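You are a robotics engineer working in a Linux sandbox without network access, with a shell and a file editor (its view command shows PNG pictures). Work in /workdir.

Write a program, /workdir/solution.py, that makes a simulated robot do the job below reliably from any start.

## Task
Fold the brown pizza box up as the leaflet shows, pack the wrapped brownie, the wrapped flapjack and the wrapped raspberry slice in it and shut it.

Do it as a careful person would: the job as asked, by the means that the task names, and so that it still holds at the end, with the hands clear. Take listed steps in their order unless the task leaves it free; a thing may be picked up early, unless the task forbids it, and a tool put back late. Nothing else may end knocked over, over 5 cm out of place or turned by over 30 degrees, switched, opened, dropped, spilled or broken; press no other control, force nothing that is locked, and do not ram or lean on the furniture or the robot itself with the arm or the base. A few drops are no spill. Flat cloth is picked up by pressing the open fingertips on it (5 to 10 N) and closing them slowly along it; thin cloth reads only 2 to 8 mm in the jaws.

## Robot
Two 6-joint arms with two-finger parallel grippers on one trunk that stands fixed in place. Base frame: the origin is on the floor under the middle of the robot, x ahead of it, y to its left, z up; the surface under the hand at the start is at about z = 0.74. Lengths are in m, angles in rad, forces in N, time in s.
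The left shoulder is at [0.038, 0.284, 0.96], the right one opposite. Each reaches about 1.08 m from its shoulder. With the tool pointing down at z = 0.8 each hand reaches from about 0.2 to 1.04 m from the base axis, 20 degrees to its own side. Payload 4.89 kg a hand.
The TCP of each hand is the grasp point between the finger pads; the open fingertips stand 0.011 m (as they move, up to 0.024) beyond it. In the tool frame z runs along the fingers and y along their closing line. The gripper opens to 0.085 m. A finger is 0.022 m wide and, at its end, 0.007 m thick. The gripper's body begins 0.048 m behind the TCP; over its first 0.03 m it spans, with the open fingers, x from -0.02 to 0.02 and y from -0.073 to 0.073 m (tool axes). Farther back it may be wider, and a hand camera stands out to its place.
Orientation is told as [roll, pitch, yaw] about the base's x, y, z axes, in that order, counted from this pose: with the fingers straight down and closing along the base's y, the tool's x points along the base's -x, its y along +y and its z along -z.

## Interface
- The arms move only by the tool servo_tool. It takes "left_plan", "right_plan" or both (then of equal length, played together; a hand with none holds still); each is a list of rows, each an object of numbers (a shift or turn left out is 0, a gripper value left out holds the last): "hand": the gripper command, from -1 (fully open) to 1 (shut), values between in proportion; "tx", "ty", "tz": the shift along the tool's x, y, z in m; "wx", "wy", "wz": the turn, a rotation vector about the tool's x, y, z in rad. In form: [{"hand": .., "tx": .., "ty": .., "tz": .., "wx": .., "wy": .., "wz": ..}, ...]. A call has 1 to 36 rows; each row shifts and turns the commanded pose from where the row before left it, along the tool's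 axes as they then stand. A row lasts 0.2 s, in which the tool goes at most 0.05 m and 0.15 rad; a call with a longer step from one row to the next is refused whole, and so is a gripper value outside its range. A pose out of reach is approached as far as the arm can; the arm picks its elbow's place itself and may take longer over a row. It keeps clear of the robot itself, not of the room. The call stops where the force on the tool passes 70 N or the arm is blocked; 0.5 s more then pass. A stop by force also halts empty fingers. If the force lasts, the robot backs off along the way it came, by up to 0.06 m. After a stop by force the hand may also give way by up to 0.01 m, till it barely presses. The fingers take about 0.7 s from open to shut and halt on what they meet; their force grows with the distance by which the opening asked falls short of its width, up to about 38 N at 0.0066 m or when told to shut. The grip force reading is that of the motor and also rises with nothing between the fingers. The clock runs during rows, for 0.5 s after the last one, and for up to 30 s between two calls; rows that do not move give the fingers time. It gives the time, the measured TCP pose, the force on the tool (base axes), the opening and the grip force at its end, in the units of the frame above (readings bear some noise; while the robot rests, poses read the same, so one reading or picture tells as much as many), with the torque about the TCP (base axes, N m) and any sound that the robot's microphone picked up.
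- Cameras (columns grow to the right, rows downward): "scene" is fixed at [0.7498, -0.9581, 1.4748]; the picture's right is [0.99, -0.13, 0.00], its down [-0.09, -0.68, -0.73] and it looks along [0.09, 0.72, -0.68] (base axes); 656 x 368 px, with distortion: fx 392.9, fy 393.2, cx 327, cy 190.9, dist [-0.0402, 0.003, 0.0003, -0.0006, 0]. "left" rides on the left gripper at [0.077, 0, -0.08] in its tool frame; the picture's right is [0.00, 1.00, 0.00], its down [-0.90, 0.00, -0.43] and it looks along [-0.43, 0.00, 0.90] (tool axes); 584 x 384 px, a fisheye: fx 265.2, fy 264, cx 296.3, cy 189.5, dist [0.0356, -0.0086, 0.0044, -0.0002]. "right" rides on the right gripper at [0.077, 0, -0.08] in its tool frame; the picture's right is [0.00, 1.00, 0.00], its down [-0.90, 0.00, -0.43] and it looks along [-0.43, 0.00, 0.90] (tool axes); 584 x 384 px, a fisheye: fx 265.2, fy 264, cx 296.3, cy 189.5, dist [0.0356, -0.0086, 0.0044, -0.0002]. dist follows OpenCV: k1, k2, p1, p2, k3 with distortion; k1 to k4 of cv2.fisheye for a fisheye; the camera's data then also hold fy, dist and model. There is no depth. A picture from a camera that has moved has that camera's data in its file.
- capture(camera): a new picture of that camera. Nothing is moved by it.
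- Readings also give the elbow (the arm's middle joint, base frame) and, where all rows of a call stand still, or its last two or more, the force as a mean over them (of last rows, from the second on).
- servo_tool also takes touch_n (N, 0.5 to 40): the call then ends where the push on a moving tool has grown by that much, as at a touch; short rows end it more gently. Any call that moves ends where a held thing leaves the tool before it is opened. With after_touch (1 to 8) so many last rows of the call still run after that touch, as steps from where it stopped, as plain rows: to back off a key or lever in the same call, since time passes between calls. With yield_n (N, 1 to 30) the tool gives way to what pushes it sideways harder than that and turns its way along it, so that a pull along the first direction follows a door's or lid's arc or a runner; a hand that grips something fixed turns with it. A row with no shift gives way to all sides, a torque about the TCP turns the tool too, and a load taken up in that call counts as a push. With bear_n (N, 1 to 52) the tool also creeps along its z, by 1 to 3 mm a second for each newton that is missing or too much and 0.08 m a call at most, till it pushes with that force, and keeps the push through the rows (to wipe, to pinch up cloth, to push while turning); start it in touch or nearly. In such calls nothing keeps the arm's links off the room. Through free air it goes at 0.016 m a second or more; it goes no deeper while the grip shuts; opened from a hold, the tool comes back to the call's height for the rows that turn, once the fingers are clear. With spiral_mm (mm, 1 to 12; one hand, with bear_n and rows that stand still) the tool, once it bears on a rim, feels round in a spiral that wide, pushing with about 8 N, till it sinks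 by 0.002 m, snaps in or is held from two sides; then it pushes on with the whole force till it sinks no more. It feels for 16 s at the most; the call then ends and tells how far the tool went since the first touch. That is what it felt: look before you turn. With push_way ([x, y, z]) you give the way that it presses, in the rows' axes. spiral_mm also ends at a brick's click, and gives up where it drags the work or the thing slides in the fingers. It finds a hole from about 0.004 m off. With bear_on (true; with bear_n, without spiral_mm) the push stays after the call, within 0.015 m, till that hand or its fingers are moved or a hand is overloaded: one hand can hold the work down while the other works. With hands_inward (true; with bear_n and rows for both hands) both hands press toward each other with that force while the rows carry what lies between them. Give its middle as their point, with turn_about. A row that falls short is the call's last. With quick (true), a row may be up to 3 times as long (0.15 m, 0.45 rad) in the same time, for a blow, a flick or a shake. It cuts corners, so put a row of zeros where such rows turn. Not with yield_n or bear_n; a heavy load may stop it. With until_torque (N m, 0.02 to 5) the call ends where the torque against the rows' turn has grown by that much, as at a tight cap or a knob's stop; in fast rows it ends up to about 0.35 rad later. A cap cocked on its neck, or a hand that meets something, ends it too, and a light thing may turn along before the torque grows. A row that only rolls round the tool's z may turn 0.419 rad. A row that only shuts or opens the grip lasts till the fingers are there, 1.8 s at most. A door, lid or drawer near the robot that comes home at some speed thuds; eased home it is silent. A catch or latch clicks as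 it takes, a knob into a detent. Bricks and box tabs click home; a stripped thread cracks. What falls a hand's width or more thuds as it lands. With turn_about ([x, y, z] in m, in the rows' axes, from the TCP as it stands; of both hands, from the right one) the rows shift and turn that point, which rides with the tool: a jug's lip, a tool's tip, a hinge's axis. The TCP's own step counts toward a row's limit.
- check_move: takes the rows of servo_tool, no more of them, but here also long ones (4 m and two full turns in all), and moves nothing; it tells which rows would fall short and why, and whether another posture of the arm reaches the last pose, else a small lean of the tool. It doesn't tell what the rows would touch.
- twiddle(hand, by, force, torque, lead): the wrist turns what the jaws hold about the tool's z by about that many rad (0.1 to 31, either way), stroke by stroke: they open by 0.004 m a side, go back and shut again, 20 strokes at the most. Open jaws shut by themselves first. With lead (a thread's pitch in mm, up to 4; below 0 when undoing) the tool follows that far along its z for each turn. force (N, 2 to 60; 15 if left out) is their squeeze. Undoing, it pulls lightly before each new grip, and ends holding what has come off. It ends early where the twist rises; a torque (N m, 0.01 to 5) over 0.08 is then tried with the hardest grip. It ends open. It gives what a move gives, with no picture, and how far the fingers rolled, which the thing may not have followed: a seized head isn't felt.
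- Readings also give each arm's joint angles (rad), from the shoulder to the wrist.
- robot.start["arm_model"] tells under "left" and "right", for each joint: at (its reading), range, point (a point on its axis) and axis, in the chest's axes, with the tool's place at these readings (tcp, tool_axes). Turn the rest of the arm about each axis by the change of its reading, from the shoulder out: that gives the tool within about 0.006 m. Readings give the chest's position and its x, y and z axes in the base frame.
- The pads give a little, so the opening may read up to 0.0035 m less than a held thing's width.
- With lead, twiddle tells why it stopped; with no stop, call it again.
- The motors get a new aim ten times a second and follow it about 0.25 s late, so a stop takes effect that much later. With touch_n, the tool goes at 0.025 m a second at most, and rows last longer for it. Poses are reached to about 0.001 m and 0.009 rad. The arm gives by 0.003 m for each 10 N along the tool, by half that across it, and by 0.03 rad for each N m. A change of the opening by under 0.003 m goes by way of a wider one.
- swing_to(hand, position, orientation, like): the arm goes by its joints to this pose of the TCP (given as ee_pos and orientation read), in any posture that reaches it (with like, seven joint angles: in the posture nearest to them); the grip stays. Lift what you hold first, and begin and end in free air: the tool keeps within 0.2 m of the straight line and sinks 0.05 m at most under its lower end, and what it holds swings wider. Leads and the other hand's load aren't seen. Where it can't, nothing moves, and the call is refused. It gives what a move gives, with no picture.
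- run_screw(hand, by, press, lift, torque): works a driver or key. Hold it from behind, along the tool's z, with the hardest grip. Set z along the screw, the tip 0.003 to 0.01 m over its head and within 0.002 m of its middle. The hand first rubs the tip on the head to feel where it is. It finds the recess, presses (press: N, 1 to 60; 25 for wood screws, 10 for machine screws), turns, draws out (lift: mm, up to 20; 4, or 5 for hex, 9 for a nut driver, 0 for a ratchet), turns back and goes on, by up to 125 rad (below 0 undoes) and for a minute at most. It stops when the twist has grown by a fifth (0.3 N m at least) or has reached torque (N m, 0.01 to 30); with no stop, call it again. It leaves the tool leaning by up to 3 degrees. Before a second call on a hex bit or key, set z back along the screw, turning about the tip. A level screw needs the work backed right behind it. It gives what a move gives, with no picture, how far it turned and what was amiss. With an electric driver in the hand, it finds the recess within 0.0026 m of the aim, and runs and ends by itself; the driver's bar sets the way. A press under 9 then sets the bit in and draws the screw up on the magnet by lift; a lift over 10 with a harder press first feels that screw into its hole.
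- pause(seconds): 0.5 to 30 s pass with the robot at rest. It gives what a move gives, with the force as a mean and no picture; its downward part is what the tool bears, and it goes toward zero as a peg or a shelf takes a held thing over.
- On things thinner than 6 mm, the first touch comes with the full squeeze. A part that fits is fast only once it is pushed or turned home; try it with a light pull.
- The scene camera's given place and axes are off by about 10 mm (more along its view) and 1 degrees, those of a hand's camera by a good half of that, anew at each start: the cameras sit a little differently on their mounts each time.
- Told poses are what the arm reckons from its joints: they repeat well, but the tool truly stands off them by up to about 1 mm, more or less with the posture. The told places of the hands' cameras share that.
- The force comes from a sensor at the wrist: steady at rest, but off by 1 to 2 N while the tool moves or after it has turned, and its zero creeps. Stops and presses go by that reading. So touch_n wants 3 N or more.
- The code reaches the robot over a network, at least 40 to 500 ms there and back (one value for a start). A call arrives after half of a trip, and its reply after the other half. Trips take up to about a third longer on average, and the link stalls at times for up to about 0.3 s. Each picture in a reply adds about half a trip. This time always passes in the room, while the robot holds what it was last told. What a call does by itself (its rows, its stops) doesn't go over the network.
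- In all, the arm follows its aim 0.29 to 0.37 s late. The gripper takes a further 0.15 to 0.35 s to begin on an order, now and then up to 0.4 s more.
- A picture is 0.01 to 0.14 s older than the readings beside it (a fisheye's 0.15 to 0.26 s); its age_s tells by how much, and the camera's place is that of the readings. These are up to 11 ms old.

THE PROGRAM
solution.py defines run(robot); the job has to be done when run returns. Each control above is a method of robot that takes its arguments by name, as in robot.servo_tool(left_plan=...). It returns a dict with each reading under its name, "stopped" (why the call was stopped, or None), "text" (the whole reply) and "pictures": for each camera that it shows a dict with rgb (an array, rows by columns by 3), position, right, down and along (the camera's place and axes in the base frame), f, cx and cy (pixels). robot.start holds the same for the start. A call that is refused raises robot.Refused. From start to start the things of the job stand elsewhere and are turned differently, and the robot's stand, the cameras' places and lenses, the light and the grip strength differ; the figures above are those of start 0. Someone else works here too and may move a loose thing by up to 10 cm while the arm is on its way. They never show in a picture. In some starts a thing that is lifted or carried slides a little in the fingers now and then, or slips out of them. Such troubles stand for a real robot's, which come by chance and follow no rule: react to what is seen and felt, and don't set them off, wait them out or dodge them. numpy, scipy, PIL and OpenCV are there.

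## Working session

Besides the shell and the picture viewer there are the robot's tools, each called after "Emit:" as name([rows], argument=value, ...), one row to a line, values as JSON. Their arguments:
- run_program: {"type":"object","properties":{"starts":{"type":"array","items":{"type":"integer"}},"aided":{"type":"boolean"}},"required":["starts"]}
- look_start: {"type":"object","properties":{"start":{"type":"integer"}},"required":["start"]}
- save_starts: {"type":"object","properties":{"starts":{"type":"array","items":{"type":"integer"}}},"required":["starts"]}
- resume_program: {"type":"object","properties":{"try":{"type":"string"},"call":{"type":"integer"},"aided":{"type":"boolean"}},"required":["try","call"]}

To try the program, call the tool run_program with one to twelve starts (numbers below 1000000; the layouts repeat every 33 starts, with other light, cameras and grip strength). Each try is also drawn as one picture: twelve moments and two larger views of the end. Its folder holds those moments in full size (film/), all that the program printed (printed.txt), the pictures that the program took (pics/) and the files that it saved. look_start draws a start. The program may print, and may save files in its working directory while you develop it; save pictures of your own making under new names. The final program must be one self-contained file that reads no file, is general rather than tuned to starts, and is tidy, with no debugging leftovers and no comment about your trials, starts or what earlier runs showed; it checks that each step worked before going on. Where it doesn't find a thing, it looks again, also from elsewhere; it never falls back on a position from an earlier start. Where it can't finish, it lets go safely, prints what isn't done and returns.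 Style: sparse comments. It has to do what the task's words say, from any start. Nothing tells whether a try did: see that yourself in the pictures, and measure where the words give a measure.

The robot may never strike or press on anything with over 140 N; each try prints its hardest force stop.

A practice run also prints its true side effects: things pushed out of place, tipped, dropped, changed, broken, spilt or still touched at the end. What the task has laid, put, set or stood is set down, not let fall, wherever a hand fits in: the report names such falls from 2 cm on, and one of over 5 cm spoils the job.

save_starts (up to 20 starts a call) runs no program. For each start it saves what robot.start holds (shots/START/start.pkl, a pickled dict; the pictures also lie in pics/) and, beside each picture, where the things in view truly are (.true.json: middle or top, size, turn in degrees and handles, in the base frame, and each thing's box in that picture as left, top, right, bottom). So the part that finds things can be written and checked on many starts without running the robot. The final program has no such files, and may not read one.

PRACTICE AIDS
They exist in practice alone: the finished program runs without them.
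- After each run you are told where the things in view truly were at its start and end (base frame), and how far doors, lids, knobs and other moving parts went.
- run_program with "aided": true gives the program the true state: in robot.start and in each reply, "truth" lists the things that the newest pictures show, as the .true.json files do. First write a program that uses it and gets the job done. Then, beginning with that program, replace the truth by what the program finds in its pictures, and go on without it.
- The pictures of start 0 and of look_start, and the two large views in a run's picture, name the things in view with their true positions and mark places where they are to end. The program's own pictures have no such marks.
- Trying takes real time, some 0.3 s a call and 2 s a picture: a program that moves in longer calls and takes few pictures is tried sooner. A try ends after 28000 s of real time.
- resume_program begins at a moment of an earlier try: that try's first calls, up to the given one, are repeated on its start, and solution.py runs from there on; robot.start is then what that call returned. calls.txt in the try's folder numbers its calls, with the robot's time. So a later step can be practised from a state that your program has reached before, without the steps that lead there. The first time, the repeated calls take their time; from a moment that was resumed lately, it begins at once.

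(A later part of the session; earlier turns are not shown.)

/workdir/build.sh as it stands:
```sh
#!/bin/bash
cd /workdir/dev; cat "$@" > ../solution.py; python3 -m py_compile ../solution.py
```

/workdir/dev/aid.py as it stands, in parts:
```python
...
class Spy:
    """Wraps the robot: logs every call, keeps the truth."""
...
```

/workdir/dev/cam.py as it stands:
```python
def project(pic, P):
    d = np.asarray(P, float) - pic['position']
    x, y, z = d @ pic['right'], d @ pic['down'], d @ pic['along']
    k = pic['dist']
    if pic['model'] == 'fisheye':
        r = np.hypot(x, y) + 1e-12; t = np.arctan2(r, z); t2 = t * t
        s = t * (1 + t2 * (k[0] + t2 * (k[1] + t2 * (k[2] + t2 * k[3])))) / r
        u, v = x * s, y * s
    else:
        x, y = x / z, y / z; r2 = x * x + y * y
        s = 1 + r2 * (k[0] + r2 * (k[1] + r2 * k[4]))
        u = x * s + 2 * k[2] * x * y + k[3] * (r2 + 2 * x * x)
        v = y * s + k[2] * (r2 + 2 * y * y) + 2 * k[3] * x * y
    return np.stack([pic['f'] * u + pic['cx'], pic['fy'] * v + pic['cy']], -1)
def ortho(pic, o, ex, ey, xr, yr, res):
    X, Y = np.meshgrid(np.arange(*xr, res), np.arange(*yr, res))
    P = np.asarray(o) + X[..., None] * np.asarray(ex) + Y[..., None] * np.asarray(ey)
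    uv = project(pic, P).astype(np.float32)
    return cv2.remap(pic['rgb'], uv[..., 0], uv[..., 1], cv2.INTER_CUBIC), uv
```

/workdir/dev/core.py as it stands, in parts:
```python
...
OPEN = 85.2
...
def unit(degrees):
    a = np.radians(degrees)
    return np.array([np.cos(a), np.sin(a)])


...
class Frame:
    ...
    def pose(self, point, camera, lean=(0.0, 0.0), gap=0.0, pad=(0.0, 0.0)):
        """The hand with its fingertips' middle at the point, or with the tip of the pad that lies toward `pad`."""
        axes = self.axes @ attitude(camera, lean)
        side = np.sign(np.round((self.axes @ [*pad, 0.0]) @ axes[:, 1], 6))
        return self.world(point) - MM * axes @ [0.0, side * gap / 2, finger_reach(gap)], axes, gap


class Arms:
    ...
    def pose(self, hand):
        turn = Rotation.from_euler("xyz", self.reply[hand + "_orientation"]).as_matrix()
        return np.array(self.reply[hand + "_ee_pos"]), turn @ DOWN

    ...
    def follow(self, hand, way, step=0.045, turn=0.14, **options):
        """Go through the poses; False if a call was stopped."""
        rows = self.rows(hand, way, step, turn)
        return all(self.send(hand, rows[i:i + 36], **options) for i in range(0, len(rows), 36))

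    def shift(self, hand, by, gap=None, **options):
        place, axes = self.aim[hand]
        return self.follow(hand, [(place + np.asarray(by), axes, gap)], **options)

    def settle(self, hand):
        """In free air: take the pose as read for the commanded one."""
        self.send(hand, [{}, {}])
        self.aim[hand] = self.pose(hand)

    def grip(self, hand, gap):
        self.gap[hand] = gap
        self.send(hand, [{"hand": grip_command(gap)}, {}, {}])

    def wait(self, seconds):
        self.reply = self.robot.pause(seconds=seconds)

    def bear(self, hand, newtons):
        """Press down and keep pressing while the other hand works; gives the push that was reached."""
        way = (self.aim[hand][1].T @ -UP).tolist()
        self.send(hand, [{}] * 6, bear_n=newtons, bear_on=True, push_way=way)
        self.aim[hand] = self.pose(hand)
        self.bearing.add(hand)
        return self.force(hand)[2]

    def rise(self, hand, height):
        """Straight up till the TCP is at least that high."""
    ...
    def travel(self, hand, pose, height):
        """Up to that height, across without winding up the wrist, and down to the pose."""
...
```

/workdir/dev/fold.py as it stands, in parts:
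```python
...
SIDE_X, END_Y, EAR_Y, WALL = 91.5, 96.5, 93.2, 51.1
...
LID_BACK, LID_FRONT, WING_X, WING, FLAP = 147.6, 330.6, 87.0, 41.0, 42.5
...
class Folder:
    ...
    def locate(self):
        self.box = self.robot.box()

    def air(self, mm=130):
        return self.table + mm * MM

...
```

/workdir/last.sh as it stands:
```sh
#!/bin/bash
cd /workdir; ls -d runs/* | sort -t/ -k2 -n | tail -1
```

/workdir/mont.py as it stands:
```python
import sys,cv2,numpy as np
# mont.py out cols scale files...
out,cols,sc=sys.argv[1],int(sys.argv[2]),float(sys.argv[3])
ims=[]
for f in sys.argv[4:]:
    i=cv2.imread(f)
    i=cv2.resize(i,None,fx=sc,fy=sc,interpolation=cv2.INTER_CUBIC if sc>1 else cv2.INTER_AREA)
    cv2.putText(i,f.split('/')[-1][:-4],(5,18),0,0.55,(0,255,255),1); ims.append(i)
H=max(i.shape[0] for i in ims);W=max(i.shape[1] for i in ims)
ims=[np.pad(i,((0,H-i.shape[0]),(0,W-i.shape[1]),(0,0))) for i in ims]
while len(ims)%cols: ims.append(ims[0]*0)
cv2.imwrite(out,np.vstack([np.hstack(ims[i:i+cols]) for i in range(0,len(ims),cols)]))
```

View /workdir/tmp/m.png

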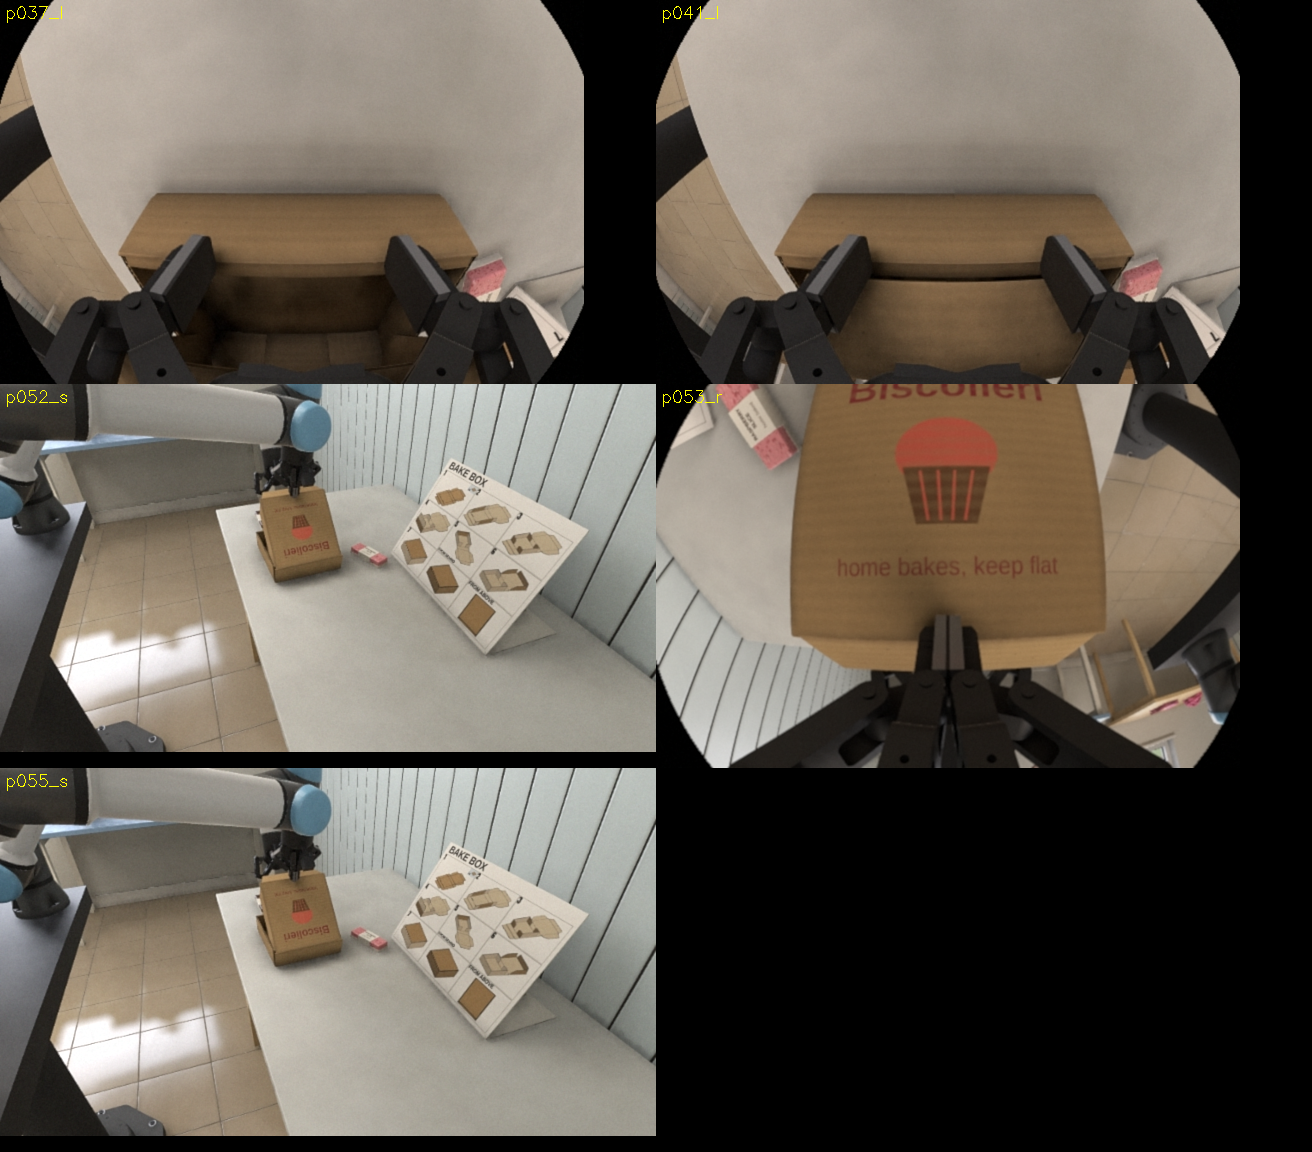

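```bash
cd /workdir && cat > dev/t9.py <<'E'

def lid_point(alpha, beta, r, off=1.5):
    a, t = np.radians(alpha), np.radians(alpha + beta)
    return np.array([-END_Y - WALL * np.cos(a) - r * np.cos(t) - off * np.sin(t), 1.5 + WALL * np.sin(a) + r * np.sin(t) - off * np.cos(t)])

def steady(f):
    A = f.arms; f.locate(); B = f.box
    stop = lambda z: B.pose((0, 93, z), 90, (0, 35), OPEN)
    A.travel('left', stop(70), f.air()); A.follow('left', [stop(58)]); A.bear('left', 22)

def lift(f):
    A = f.arms; f.robot.tag = 'LIFT'; steady(f); f.locate(); B = f.box
    def pinch(a, back=0.0, gap=None):
        y, z = np.array([-262 + END_Y, 13.5]) + back * unit(125)
        c, s = unit(a)
        place, axes, _ = B.pose((-WING_X, -END_Y + y * c + z * s, 1.5 - y * s + z * c), 270, (0, a - 35), 3)
        return place, axes, gap
    A.travel('right', pinch(0, 50, 30), f.air())
    A.follow('right', [pinch(0)])
    A.grip('right', 0)
    A.follow('right', [pinch(b) for b in np.linspace(0, 88, 23)])
    A.wait(8)
    A.grip('right', 30)
    A.follow('right', [pinch(88, 50)])

def wipe(f):
    A = f.arms; f.locate(); B = f.box; f.robot.tag = 'WIPE'
    def tips(alpha, beta, r, lean):
        off = 1.5 + 11 * abs(np.sin(np.radians(180 - alpha - beta - lean)))
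        return B.pose((0, *lid_point(alpha, beta, r, off)), 270, (0, -lean), 0)
    A.travel('right', B.pose((0, -360, 65), 270, (0, -40), 0), f.air(220))
    A.follow('right', [B.pose((0, -295, 65), 270, (0, -40), 0)])
    A.follow('right', [tips(*p) for p in [(35, 0, 165, 40), (50, 2, 165, 38), (65, 5, 160, 35), (80, 10, 140, 35), (90, 18, 100, 35), (92, 30, 70, 35), (92, 45, 70, 32), (91, 62, 75, 28)]], step=0.015)
    A.wait(5)
    A.follow('right', [tips(*p) for p in [(91, 45, 72, 32), (85, 30, 70, 35), (60, 15, 70, 35)]], step=0.015)

def shut(f):
    A = f.arms; f.locate(); B = f.box; f.robot.tag = 'SHUT'
    def finger(alpha, beta, r):
        return B.pose((0, *(lid_point(alpha, beta, r, 3) - 3.5 * unit(35))), 180, (0, -35), OPEN, (0, 1))
    def clamp(rise):
        y = -END_Y - 2 + 85 * unit(rise + 11)[0]
        z = 1.5 + WALL + 1.5 / unit(rise)[0] + (y + END_Y) * np.tan(np.radians(rise))
        return B.pose((0, y, z), 180, (0, -rise - 11), OPEN, (0, 1))
    def tuck(y, z):
        return B.pose((0, y + 10.8, z - 2.3), 90, (0, 12), OPEN)
    A.travel('right', finger(45, 15, 75), f.air(100))
    for p in [(65, 22, 70), (80, 27, 70), (92, 33, 68), (92, 45, 70), (91, 57, 73)]:
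        f.robot.tag = str(p); A.follow('right', [finger(*p)], step=0.012)
    A.follow('right', [clamp(25)], step=0.008)
    f.robot.tag = 'TUCK'
    A.shift('left', [0, 0.008, 0.02]); A.shift('left', [0, 0.04, 0.02]); A.settle('left')
    A.travel('left', tuck(130, 78), f.air(0))
    A.follow('right', [clamp(20)], step=0.008)
    f.robot.capture(camera='left')
    for p in [(108, 78), (100, 70), (91, 64), (82.5, 61)]: A.follow('left', [tuck(*p)], step=0.005)
    f.robot.capture(camera='left')
    for a in (16, 12, 9): A.follow('right', [clamp(a)], step=0.003, turn=0.03)
    f.robot.capture(camera='left')
    A.follow('left', [tuck(100, 62), tuck(130, 90)])
    for a in (4, 0, -2, -4): A.follow('right', [clamp(a)], step=0.003, turn=0.03)
    A.wait(10)
    A.shift('right', [0, -0.005, 0.004]); A.rise('right', f.air(230))
    f.robot.capture(camera='scene'); f.robot.capture(camera='left'); A.wait(30); f.robot.capture(camera='scene')

def run(robot):
    robot = Spy(robot); f = Folder(robot); A = f.arms
    A.settle('left'); A.settle('right'); f.locate()
    lift(f); wipe(f); shut(f)
E
./build.sh core.py aid.py fold.py t9.py
```

```text
(no output)
```

Emit:
resume_program(try="034_start22", call=189, aided=true)

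```text
start 22: the program ran to its end; ended at 585 s after 53 calls; force stops 0; side effects: none; picture: runs/035_start22/film.png
truly, at the start (base frame, m): brown pizza box middle [0.745, -0.111, 0.741], turned -179.0 degrees; wrapped brownie middle [0.742, 0.171, 0.751], turned -93.0 degrees; brown pizza box inside top [0.745, -0.113, 0.743], turned -179.0 degrees; wrapped flapjack middle [0.827, 0.169, 0.751], turned 63.0 degrees; wrapped raspberry slice middle [0.949, -0.035, 0.751], turned -70.0 degrees; brown pizza box right back ear middle [0.631, -0.236, 0.741], turned to 0.0 degrees (shut 90.0, open 0.0); brown pizza box back wall middle [0.748, -0.233, 0.741], turned to -0.0 degrees (shut 90.0, open 0.0); brown pizza box right lid wing middle [0.644, -0.356, 0.741], turned to 0.0 degrees (shut 90.0, open 0.0); brown pizza box right side middle [0.628, -0.114, 0.741], turned to 0.0 degrees (shut 90.0, open 0.0); brown pizza box inner wall middle [0.741, 0.068, 0.741], turned to 0.0 degrees (shut 90.0, open 0.0); brown pizza box lid middle [0.751, -0.35, 0.741], turned to 0.0 degrees (shut 90.0, open 0.0); brown pizza box right front ear middle [0.625, 0.009, 0.741], turned to -0.0 degrees (shut 90.0, open 0.0); brown pizza box wall top middle [0.742, 0.04, 0.741], turned to -0.0 degrees (shut 90.0, open 0.0); brown pizza box front wall middle [0.742, 0.011, 0.741], turned to -0.0 degrees (shut 90.0, open 0.0); brown pizza box left back ear middle [0.865, -0.23, 0.741], turned to 0.0 degrees (shut 90.0, open 0.0); brown pizza box left lid wing middle [0.858, -0.351, 0.741], turned to 0.0 degrees (shut 90.0, open 0.0)
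truly, at the end (base frame, m): brown pizza box middle [0.761, 0.0, 0.741], turned -179.0 degrees; wrapped brownie middle [0.72, 0.289, 0.751], turned 90.0 degrees; wrapped flapjack middle [0.8, 0.29, 0.751], turned -90.0 degrees; wrapped raspberry slice middle [0.949, -0.035, 0.751], turned -70.0 degrees; brown pizza box wall top middle [0.759, 0.094, 0.793], turned to 78.1 degrees (shut 90.0, open 0.0); brown pizza box front wall middle [0.759, 0.097, 0.767], turned to 89.6 degrees (shut 90.0, open 0.0); brown pizza box inner wall middle [0.759, 0.09, 0.769], turned to 100.9 degrees (shut 90.0, open 0.0); brown pizza box right front ear middle [0.696, 0.092, 0.767], turned to 89.6 degrees (shut 90.0, open 0.0); brown pizza box lid middle [0.761, -0.007, 0.79], turned to 93.9 degrees (shut 90.0, open 0.0); brown pizza box right lid wing middle [0.673, -0.006, 0.77], turned to 89.0 degrees (shut 90.0, open 0.0); brown pizza box right side middle [0.669, -0.002, 0.767], turned to 89.5 degrees (shut 90.0, open 0.0); brown pizza box left side middle [0.852, 0.002, 0.767], turned to 89.5 degrees (shut 90.0, open 0.0); brown pizza box back wall middle [0.762, -0.097, 0.767], turned to 87.6 degrees (shut 90.0, open 0.0); box leaflet middle [1.11, -0.251, 0.873], turned -91.0 degrees
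truly, parts that move: brown pizza box right back ear turns from 90 (shut) to 0 (open) degrees: 0 at the start, 0 to 90.1 on the way, 90.1 at the end; brown pizza box back wall turns from 90 (shut) to 0 (open) degrees: -0 at the start, -0.2 to 90.5 on the way, 87.6 at the end; brown pizza box right lid wing turns from 90 (shut) to 0 (open) degrees: 0 at the start, 0 to 90.3 on the way, 89 at the end; brown pizza box right side turns from 90 (shut) to 0 (open) degrees: 0 at the start, 0 to 89.5 on the way, 89.5 at the end; brown pizza box inner wall turns from 90 (shut) to 0 (open) degrees: 0 at the start, 0 to 100.9 on the way, 100.9 at the end; brown pizza box lid turns from 90 (shut) to 0 (open) degrees: 0 at the start, -2.2 to 93.9 on the way, 93.9 at the end; brown pizza box right front ear turns from 90 (shut) to 0 (open) degrees: -0 at the start, -0 to 89.6 on the way, 89.6 at the end; brown pizza box wall top turns from 90 (shut) to 0 (open) degrees: -0 at the start, -0 to 78.1 on the way, 78.1 at the end
```

```bash
cd /workdir && R=$(./last.sh); cat $R/log.txt; python3 mont.py tmp/m.png 2 1 $R/p0*.png
```

```text
#1 446s L(620.4,360.5,958.8) F(0,-1,0) w85
#2 449s R(766.4,-323.7,855.0) F(0,0,0) w85
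#3 453s LIFT L(-0.0,93.1,68.7) F(1,-3,2) w85
#4 454s L(0.2,93.1,69.5) F(2,-3,2) w85
#5 455s L(0.3,93.1,57.3) F(2,-3,2) w85
#6 457s L(1.3,93.8,54.4) F(0,-1,22) w86
#7 461s R(-88.6,-291.3,56.1) F(-1,7,-1) w30
#8 462s R(-87.0,-290.2,57.1) F(-1,7,-2) w30
#9 463s R(-87.7,-261.8,15.8) F(-1,7,-2) w30
#10 465s R(-87.3,-262.0,15.4) F(-0,8,-1) w3 box=(760,-5,742)-179/t0 RW=90
#11 470s R(-87.1,-89.2,168.4) F(6,-2,-3) w3 LID=2 BW=86
#12 479s BW=87
#13 481s R(-86.6,-87.4,167.7) F(7,1,-3) w30 box=(760,-5,741)-179/t0 RW=89 BW=26 LID=-2
#14 482s R(-87.0,-48.2,197.8) F(7,0,-3) w30
#15 487s WIPE R(0.4,-359.7,65.5) F(-2,7,-2) w0
#16 488s R(0.1,-294.4,65.5) F(-2,7,-2) w0 BW=27
#17 495s R(0.5,-30.4,88.3) F(0,5,-1) w0 LID=62 BW=90
#18 500s LID=63
#19 503s R(0.3,-151.5,110.4) F(-1,8,-2) w0 LID=34 BW=48
#20 507s SHUT R(0.3,-210.8,74.0) F(-2,2,2) w85 BW=47
#21 509s (65, 22, 70) R(0.2,-162.5,90.5) F(-2,2,1) w85 LID=35 BW=58
#22 510s (80, 27, 70) R(-0.1,-125.9,92.3) F(-2,1,1) w85 LID=40 BW=72
#23 512s (92, 33, 68) R(0.2,-96.5,82.9) F(-2,1,1) w85 BW=82 LID=48
#24 513s (92, 45, 70) R(0.3,-83.9,75.7) F(-1,1,3) w85 BW=87 LID=51
#25 514s (91, 57, 73) R(0.2,-73.9,66.5) F(-1,1,2) w85 BW=90 LID=57
#26 516s R(0.9,-65.2,59.0) F(-2,2,3) w85 box=(760,-6,741)-179/t0 LID=65
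#27 518s TUCK L(-0.4,99.8,59.6) F(1,-3,2) w85 box=(760,-5,741)-179/t0 stopped in row 1 (left hand): the held thing left the tool; the commanded pose is now the measured one
#28 519s L(1.0,140.7,79.8) F(1,-2,2) w85 LID=64
#29 520s L(1.0,140.4,79.6) F(2,-3,2) w85 box=(760,-4,741)-179/t0
#30 522s L(0.3,140.9,76.5) F(1,-3,0) w85 box=(761,-4,741)-179/t0
#31 523s R(1.8,-63.4,57.8) F(-1,2,2) w85 box=(760,-1,741)-179/t0 LID=68
#32 0s p032_l WT=78 FW=90 IW=101 RS=89
#33 525s L(-0.3,118.5,76.2) F(1,-3,1) w85
#34 526s L(0.1,111.1,68.1) F(2,-2,1) w85 FLAP=77
#35 528s L(0.4,101.6,61.9) F(1,-2,1) w85 box=(761,-2,741)-179/t0 FLAP=91 LID=69
#36 529s L(0.6,93.5,59.0) F(1,-2,1) w85 box=(760,-2,741)-179/t0 FLAP=101
#37 0s p037_l box=(760,-3,741)-179/t0
#38 531s R(1.6,-61.9,57.8) F(-2,-1,7) w86 box=(761,-3,741)-179/t0 FLAP=103 LID=70
#39 532s R(1.7,-60.3,54.5) F(-2,0,6) w86 FLAP=107 LID=75
#40 533s R(1.6,-60.2,52.6) F(0,-0,5) w86 FLAP=103 BW=87 LID=82
#41 0s p041_l LBE=90
#42 535s L(-0.1,140.3,87.4) F(1,-3,1) w85 box=(760,1,741)-179/t0 LID=84 FLAP=91 LBE=89
#43 536s R(1.6,-59.3,48.3) F(-0,-0,3) w85 box=(761,2,741)-179/t0 LID=88 FLAP=90 LW=91
#44 538s R(1.5,-58.3,46.2) F(-1,-0,3) w85 box=(761,3,741)-179/t0 BW=88 LID=92 LBE=90 FLAP=88
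#45 539s R(1.7,-57.6,44.4) F(-0,-0,4) w85 LID=93 LBE=91 FLAP=87 LS=90 RS=90
#46 540s R(1.7,-56.2,44.8) F(-1,1,8) w86 LID=94 LBE=90 FLAP=86
#47 551s
#48 552s R(1.0,-62.2,46.2) F(0,1,2) w85 box=(760,0,741)-179/t0
#49 554s R(1.0,-62.8,217.5) F(-0,0,0) w85 box=(761,0,741)-179/t0
#50 0s p050_s
#51 0s p051_l
#52 585s
#53 0s p053_s
```

View /workdir/tmp/m.png

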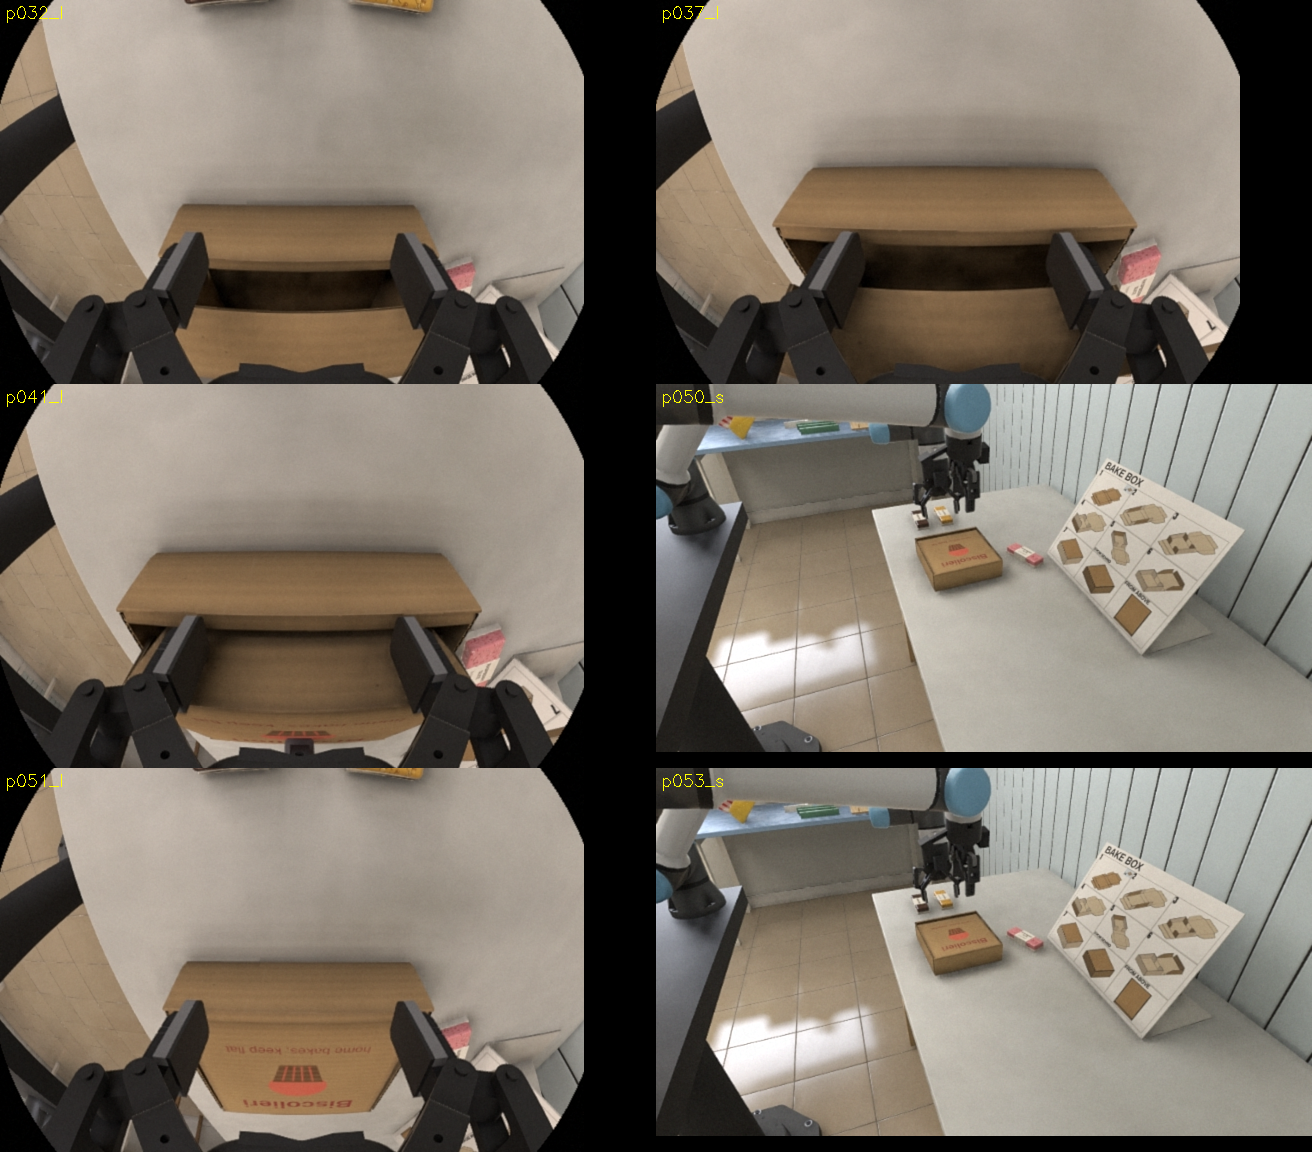

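```bash
cd /workdir
cp dev/t9.py dev/t9_ok.py
python3 - <<'E'
import json,glob,pickle,numpy as np
for s in range(33):
    T={}
    for f in glob.glob(f'shots/{s}/pics/*.true.json'):
        for t in json.load(open(f))['things']: T[t['name']]=t
    st=pickle.load(open(f'shots/{s}/start.pkl','rb'))
    b=T['brown pizza box']
    o=[s,b['centre'],b['yaw']]
    for n in ('wrapped brownie','wrapped flapjack','wrapped raspberry slice'):
        t=T.get(n); o.append((t['centre'][:2],t['yaw']) if t else None)
    t=T.get('box leaflet'); o.append((t['centre'][:2],t['yaw']) if t else None)
    print(*o, np.round(st['left_ee_pos'],2), np.round(st['right_ee_pos'],2), [k for k in T if 'pizza' not in k and 'wrapped' not in k and 'leaflet' not in k])
E
python3 mont.py tmp/m.png 6 0.5 $(for s in $(seq 0 32); do ls shots/$s/pics/*_left.png; done)
```

```text
0 [0.78, -0.224, 0.741] -160.0 ([0.728, 0.062], -86.0) ([0.837, 0.121], -109.0) ([0.991, 0.023], 163.0) None [0.52 0.21 1.06] [ 0.66 -0.3   1.03] []
1 [0.739, -0.2, 0.741] -173.0 ([0.682, 0.141], -86.0) ([0.754, 0.298], -172.0) ([0.931, 0.187], 3.0) None [0.59 0.22 1.05] [ 0.69 -0.25  1.02] []
2 [0.821, -0.167, 0.741] -177.0 ([0.71, 0.342], 36.0) ([0.77, 0.162], -17.0) ([0.949, 0.169], 3.0) None [0.7  0.31 1.04] [ 0.58 -0.16  0.98] []
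3 [0.788, -0.129, 0.741] -170.0 ([0.745, 0.137], -151.0) ([1.062, 0.126], -90.0) ([0.949, 0.093], 160.0) None [0.52 0.22 1.06] [ 0.62 -0.21  1.02] []
4 [0.799, -0.187, 0.741] -153.0 ([0.727, 0.225], 31.0) ([0.77, 0.094], 5.0) ([0.874, 0.124], -97.0) None [0.62 0.24 1.  ] [ 0.51 -0.22  1.08] []
5 [0.769, -0.077, 0.741] -166.0 ([0.647, 0.213], 63.0) ([0.819, 0.32], 121.0) ([0.975, 0.304], -144.0) None [0.57 0.39 0.98] [ 0.56 -0.08  1.07] []
6 [0.825, -0.28, 0.741] 171.0 ([0.784, -0.042], 179.0) ([0.844, 0.071], 33.0) ([0.963, 0.148], -115.0) None [0.61 0.19 0.98] [ 0.58 -0.26  1.05] []
7 [0.747, -0.31, 0.741] 172.0 ([0.772, 0.006], -27.0) ([0.992, 0.015], 4.0) ([0.726, 0.156], 39.0) None [0.54 0.15 1.05] [ 0.58 -0.38  1.04] []
8 [0.788, -0.231, 0.741] 5.0 ([0.686, 0.27], -85.0) ([0.935, 0.048], 71.0) ([0.903, 0.209], 96.0) None [0.62 0.24 1.03] [ 0.65 -0.22  0.98] []
9 [0.779, -0.182, 0.741] -165.0 ([0.688, 0.192], -163.0) ([0.671, 0.037], -155.0) ([1.026, 0.086], 90.0) None [0.58 0.2  0.99] [ 0.53 -0.31  1.01] []
10 [0.752, -0.263, 0.741] 169.0 ([0.672, 0.09], 142.0) ([0.818, 0.07], -78.0) ([0.943, 0.091], 24.0) None [0.54 0.16 1.06] [ 0.53 -0.26  0.98] []
11 [0.773, -0.22, 0.741] -178.0 ([0.709, 0.106], 44.0) ([0.843, 0.102], -100.0) ([0.994, 0.152], 154.0) None [0.51 0.23 1.03] [ 0.68 -0.37  1.06] []
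12 [0.768, -0.138, 0.741] -169.0 ([0.732, 0.164], 65.0) ([0.879, 0.103], 99.0) ([1.03, 0.038], -81.0) None [0.61 0.25 1.  ] [ 0.68 -0.38  1.04] []
13 [0.77, -0.15, 0.741] 174.0 ([0.662, 0.227], -92.0) ([0.823, 0.178], -174.0) ([1.022, 0.149], 116.0) None [0.71 0.28 1.02] [ 0.6  -0.27  1.06] []
14 [0.792, -0.228, 0.741] 147.0 ([0.733, 0.141], 159.0) ([0.821, 0.261], 65.0) ([0.964, 0.092], 73.0) None [0.59 0.32 0.98] [ 0.66 -0.3   1.06] []
15 [0.765, -0.22, 0.741] 169.0 ([0.637, 0.067], -101.0) ([0.796, 0.208], 58.0) ([0.947, 0.162], -130.0) None [0.63 0.26 1.06] [ 0.61 -0.3   1.06] []
16 [0.761, -0.283, 0.741] 151.0 ([0.714, 0.25], 57.0) ([0.835, 0.13], 173.0) ([0.882, -0.007], 82.0) None [0.63 0.14 1.04] [ 0.65 -0.32  1.07] []
17 [0.82, -0.293, 0.741] 174.0 ([0.659, 0.015], 15.0) ([0.785, 0.078], -115.0) ([0.931, 0.085], 111.0) None [0.41 0.57 1.11] [ 0.54 -0.35  0.99] []
18 [0.751, -0.242, 0.741] 150.0 ([0.714, 0.174], 64.0) ([0.932, 0.068], -110.0) ([0.71, 0.04], 26.0) None [0.6  0.28 1.03] [ 0.62 -0.3   1.06] []
19 [0.778, -0.312, 0.741] 154.0 ([0.664, 0.008], 107.0) ([0.771, 0.11], 127.0) ([0.901, 0.206], 20.0) None [0.54 0.17 1.  ] [ 0.53 -0.33  1.05] []
20 [0.777, -0.172, 0.741] -160.0 ([0.722, 0.151], -13.0) ([0.784, 0.257], -158.0) ([0.841, 0.128], 87.0) None [0.63 0.21 1.03] [ 0.68 -0.36  1.03] []
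21 [0.797, -0.198, 0.741] 166.0 ([0.717, 0.139], 139.0) ([0.824, 0.068], -72.0) ([0.853, 0.242], 82.0) None [0.67 0.23 1.03] [ 0.66 -0.31  0.99] []
22 [0.745, -0.111, 0.741] -179.0 ([0.742, 0.171], -93.0) ([0.827, 0.169], 63.0) ([0.949, -0.035], -70.0) None [0.59 0.24 0.98] [ 0.63 -0.24  1.03] []
23 [0.792, -0.098, 0.741] -145.0 ([0.732, 0.164], -12.0) ([0.82, 0.272], 15.0) ([0.956, 0.178], -15.0) None [0.71 0.3  1.01] [ 0.68 -0.27  1.01] []
24 [0.771, -0.213, 0.741] -173.0 ([0.625, 0.009], -85.0) ([0.751, 0.071], 122.0) ([0.876, 0.032], 158.0) None [0.62 0.17 0.98] [ 0.56 -0.38  1.06] []
25 [0.792, -0.263, 0.741] 174.0 ([0.684, 0.076], 90.0) ([0.853, 0.205], -122.0) ([0.825, 0.057], -169.0) None [0.53 0.18 1.06] [ 0.6  -0.28  1.02] []
26 [0.83, -0.157, 0.741] -179.0 ([0.731, 0.234], 26.0) ([0.954, 0.092], -133.0) ([0.866, 0.299], -111.0) None [0.65 0.41 1.07] [ 0.59 -0.26  1.07] []
27 [0.794, -0.061, 0.741] 161.0 ([0.667, 0.2], 9.0) ([0.724, 0.317], -92.0) ([0.868, 0.276], -25.0) None [0.65 0.43 1.  ] [ 0.62 -0.16  1.  ] []
28 [0.805, -0.194, 0.741] -163.0 ([0.945, 0.203], 29.0) ([0.763, 0.089], -91.0) ([0.974, 0.069], 172.0) None [0.63 0.19 1.06] [ 0.64 -0.29  1.07] []
29 [0.74, -0.139, 0.741] 179.0 ([0.676, 0.226], 152.0) ([0.891, 0.317], 137.0) ([0.852, 0.176], -73.0) None [0.72 0.28 1.  ] [ 0.65 -0.29  1.07] []
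30 [0.754, -0.179, 0.741] -179.0 ([0.745, 0.097], -173.0) ([0.759, 0.212], -162.0) ([0.944, 0.096], 25.0) None [0.68 0.31 1.04] [ 0.62 -0.21  1.08] []
31 [0.797, -0.176, 0.741] -175.0 ([0.715, 0.357], 70.0) ([0.869, 0.124], 4.0) ([1.035, 0.15], -172.0) None [0.56 0.3  1.03] [ 0.53 -0.2   1.07] []
32 [0.782, -0.096, 0.741] 169.0 ([0.668, 0.177], -85.0) ([0.859, 0.249], -76.0) ([1.019, -0.006], 142.0) None [0.53 0.28 1.01] [ 0.54 -0.16  1.04] []
```

View /workdir/tmp/m.png

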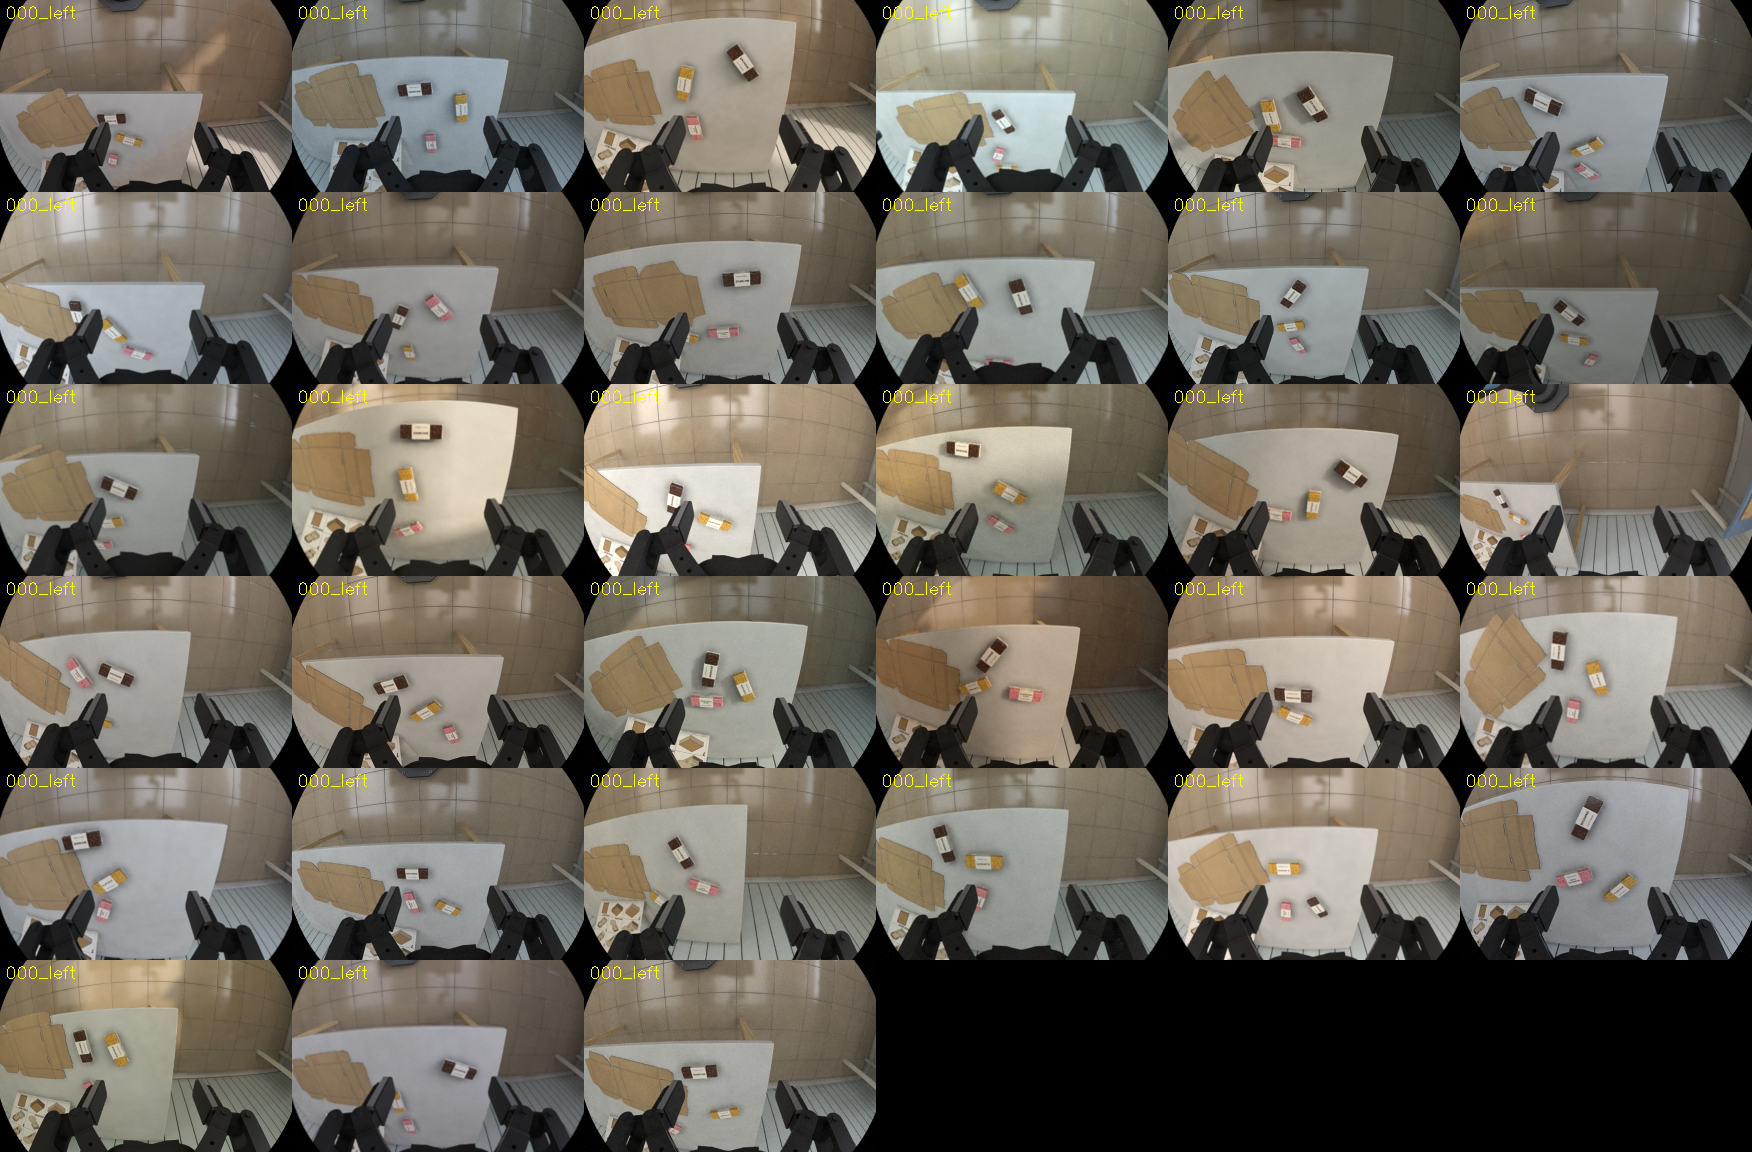

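```bash
cd /workdir && python3 - <<'E'
import pickle,numpy as np,json
np.set_printoptions(precision=4,suppress=True)
for s in (0,):
    st=pickle.load(open(f'shots/{s}/start.pkl','rb'))
    print([k for k in st])
    print(json.dumps(st['arm_model'],default=lambda a:np.round(a,4).tolist())[:3000])
for s in range(0,33,4):
    st=pickle.load(open(f'shots/{s}/start.pkl','rb')); print([st[k] for k in st if 'chest' in k])
E
grep -h -i "short\|reach" runs/*/log.txt | head -12; cat dev/t3.py | head -60; nproc
```

```text
['stopped', 'text', 't', 'left_ee_pos', 'left_orientation', 'left_ft_force', 'left_moment', 'left_grip_width', 'left_grasp_force', 'left_joint angles', 'left_elbow', 'right_ee_pos', 'right_orientation', 'right_ft_force', 'right_moment', 'right_grip_width', 'right_grasp_force', 'right_joint angles', 'right_elbow', 'chest position', 'chest axes', 'pictures', 'arm_model']
{"left": {"at": [0.16319, 0.01204, 0.0, 1.76558, 1.77762, 1.57115, 0.16301], "range": [[-2.96706, 2.96706], [-1.65806, 1.95477], [0.0, 0.0], [0.03491, 2.86234], [-1.15192, 4.76475], [-2.96706, 2.96706], [-3.05433, 3.05433]], "point": [[0.06, 0.42, 0.0], [0.0376, 0.2838, 0.0], [0.0376, 0.2838, 0.0], [0.0639, 0.4123, 0.425], [0.4425, 0.3499, 0.3445], [0.4218, 0.2246, 0.3445], [0.5205, 0.2084, 0.2445]], "axis": [[0.0, 0.0, -1.0], [0.1625, 0.9867, 0.0], [0.0, 0.0, 0.0], [0.1625, 0.9867, 0.0], [-0.1625, -0.9867, 0.0], [0.9867, -0.1625, 0.0002], [-0.0002, -0.0003, 1.0]], "slides": [false, false, false, false, false, false, false], "tcp": [0.5205, 0.2084, 0.1025], "tool_axes": [[-1.0, 0.0002, -0.0002], [0.0002, 1.0, 0.0003], [0.0002, 0.0003, -1.0]]}, "right": {"at": [-0.02496, 0.28135, 0.0, 1.54601, 1.82876, 1.57184, -0.02478], "range": [[-2.96706, 2.96706], [-1.65806, 1.95477], [0.0, 0.0], [0.03491, 2.86234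], [-1.15192, 4.76475], [-2.96706, 2.96706], [-3.05433, 3.05433]], "point": [[0.06, -0.42, 0.0], [0.0635, -0.282, 0.0], [0.0635, -0.282, 0.0], [0.1781, -0.416, 0.4083], [0.5572, -0.4254, 0.3088], [0.5604, -0.2985, 0.3088], [0.6605, -0.3011, 0.2089]], "axis": [[0.0, 0.0, 1.0], [0.025, 0.9997, 0.0], [0.0, 0.0, 0.0], [0.025, 0.9997, 0.0], [-0.025, -0.9997, 0.0], [-0.9997, 0.025, -0.0013], [0.0013, -0.001, -1.0]], "slides": [false, false, false, false, false, false, false], "tcp": [0.6606, -0.3012, 0.0669], "tool_axes": [[-1.0, 0.0003, -0.0013], [0.0003, 1.0, -0.001], [0.0013, -0.001, -1.0]]}}
[[0.0002, -0.0001, 0.96], [[1.0, -0.0004, 0.0], [0.0004, 1.0, 0.0], [0.0, 0.0, 1.0]]]
[[-0.0001, 0.0, 0.9599], [[1.0, -0.0004, 0.0], [0.0004, 1.0, 0.0], [0.0, 0.0, 1.0]]]
[[0.0001, 0.0001, 0.96], [[1.0, -0.0004, 0.0], [0.0004, 1.0, 0.0], [0.0, 0.0, 1.0]]]
[[-0.0001, 0.0003, 0.96], [[1.0, -0.0004, 0.0], [0.0004, 1.0, 0.0], [0.0, 0.0, 1.0]]]
[[0.0, 0.0001, 0.9599], [[1.0, -0.0004, 0.0], [0.0004, 1.0, 0.0], [0.0, 0.0, 1.0]]]
[[0.0001, 0.0001, 0.96], [[1.0, -0.0004, 0.0], [0.0004, 1.0, 0.0], [0.0, 0.0, 1.0]]]
[[-0.0, 0.0, 0.9601], [[1.0, -0.0004, 0.0], [0.0004, 1.0, 0.0], [0.0, 0.0, 1.0]]]
[[0.0, 0.0001, 0.9598], [[1.0, -0.0004, 0.0], [0.0004, 1.0, 0.0], [0.0, 0.0, 1.0]]]
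[[-0.0, 0.0001, 0.96], [[1.0, -0.0004, 0.0], [0.0004, 1.0, 0.0], [0.0, 0.0, 1.0]]]
#43 218s EAR 1 1 L(110.1,131.5,106.8) F(-1,-0,-0) w0 left hand out of reach, approached as far as the arm can: row 6 (row 6: joint 3 at its end (1 is at the should
#45 221s L(109.7,131.5,107.3) F(-1,-1,0) w0 left hand out of reach, approached as far as the arm can: row 2 (row 2: joint 3 at its end (1 is at the should
#47 223s L(110.0,132.4,106.3) F(-1,-1,0) w0 box=(758,-72,741)-179/t0 left hand out of reach, approached as far as the arm can: row 2 (row 2: joint 3 at its end (1 is at the should
#64 246s NUDGE 1 L(121.6,63.4,70.1) F(0,-0,1) w0 left hand out of reach, approached as far as the arm can: row 5 (row 5: joint 3 at its end (1 is at the should
#66 248s L(121.6,63.2,71.0) F(0,-1,0) w0 left hand out of reach, approached as far as the arm can: row 2 (row 2: joint 3 at its end (1 is at the should
#68 251s L(121.7,62.9,70.2) F(1,-1,1) w0 left hand out of reach, approached as far as the arm can: row 2 (row 2: joint 3 at its end (1 is at the should

def run(robot):
    robot = Spy(robot); f = Folder(robot); A = f.arms
    A.gap['left'] = 42; A.bearing.add('right'); A.send('left', [{}]); f.locate(); B = f.box
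    def inner(y, z, lean, gap=42):
        return B.pose((0, y + 7, z), 180, (0, lean), gap, (0, -1))
    def wall(angle, s, gap):
        y, z = [END_Y, 1.5] + s * unit(angle) + 1.5 * unit(angle - 90)
        return B.pose((0, y, z), 180, (0, 90 - angle), gap, (0, 1))
    for p in [(146, 60, 22), (119, 66, 20), (95, 68, 18), (78, 65, 15)]: A.follow('left', [inner(*p)], step=0.01)
    for p in [(76, 50, 42), (78, 44, 42), (80, 38, 42), (80, 32, 42), (80, 26, 42)]: A.follow('left', [wall(*p)], step=0.006)
    robot.capture(camera='left')
    for p in [(80, 17, 36), (82, 10, 28), (85, 7, 20), (88, 5, 14), (90, 5, 9), (90, 5, 3)]: A.follow('left', [wall(*p)] * 3, step=0.006)
    robot.capture(camera='left')
    A.follow('left', [B.pose((0, 93, 7), 180, gap=25)] * 3)
    A.rise('left', f.air()); robot.capture(camera='left')
2
```

```bash
cd /workdir && cat > tmp/stat.py <<'E'
import pickle,numpy as np,json,glob,cv2
exec(open('dev/cam.py').read())
np.set_printoptions(precision=2,suppress=True,linewidth=200)
tiles=[]
for s in range(33):
    st=pickle.load(open(f'shots/{s}/start.pkl','rb')); p=st['pictures']['left']
    T={}
    for f in glob.glob(f'shots/{s}/pics/*.true.json'):
        for t in json.load(open(f))['things']: T[t['name']]=t
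    row=[]
    for n in ('wrapped brownie','wrapped flapjack','wrapped raspberry slice'):
        t=T[n]; a=np.radians(t['yaw']); ex=np.array([np.cos(a),np.sin(a),0]); ey=np.array([np.sin(a),-np.cos(a),0])
        im,_=ortho(p,np.array(t['centre'])+[0,0,.011],ex,ey,(-.09,.09),(-.05,.05),.001); row.append(im)
    tiles.append(np.hstack(row))
cv2.imwrite('tmp/m.png',np.vstack([np.hstack(tiles[i:i+3]) for i in range(0,33,3)])[...,::-1])
E
python3 tmp/stat.py
```

```text
(no output)
```

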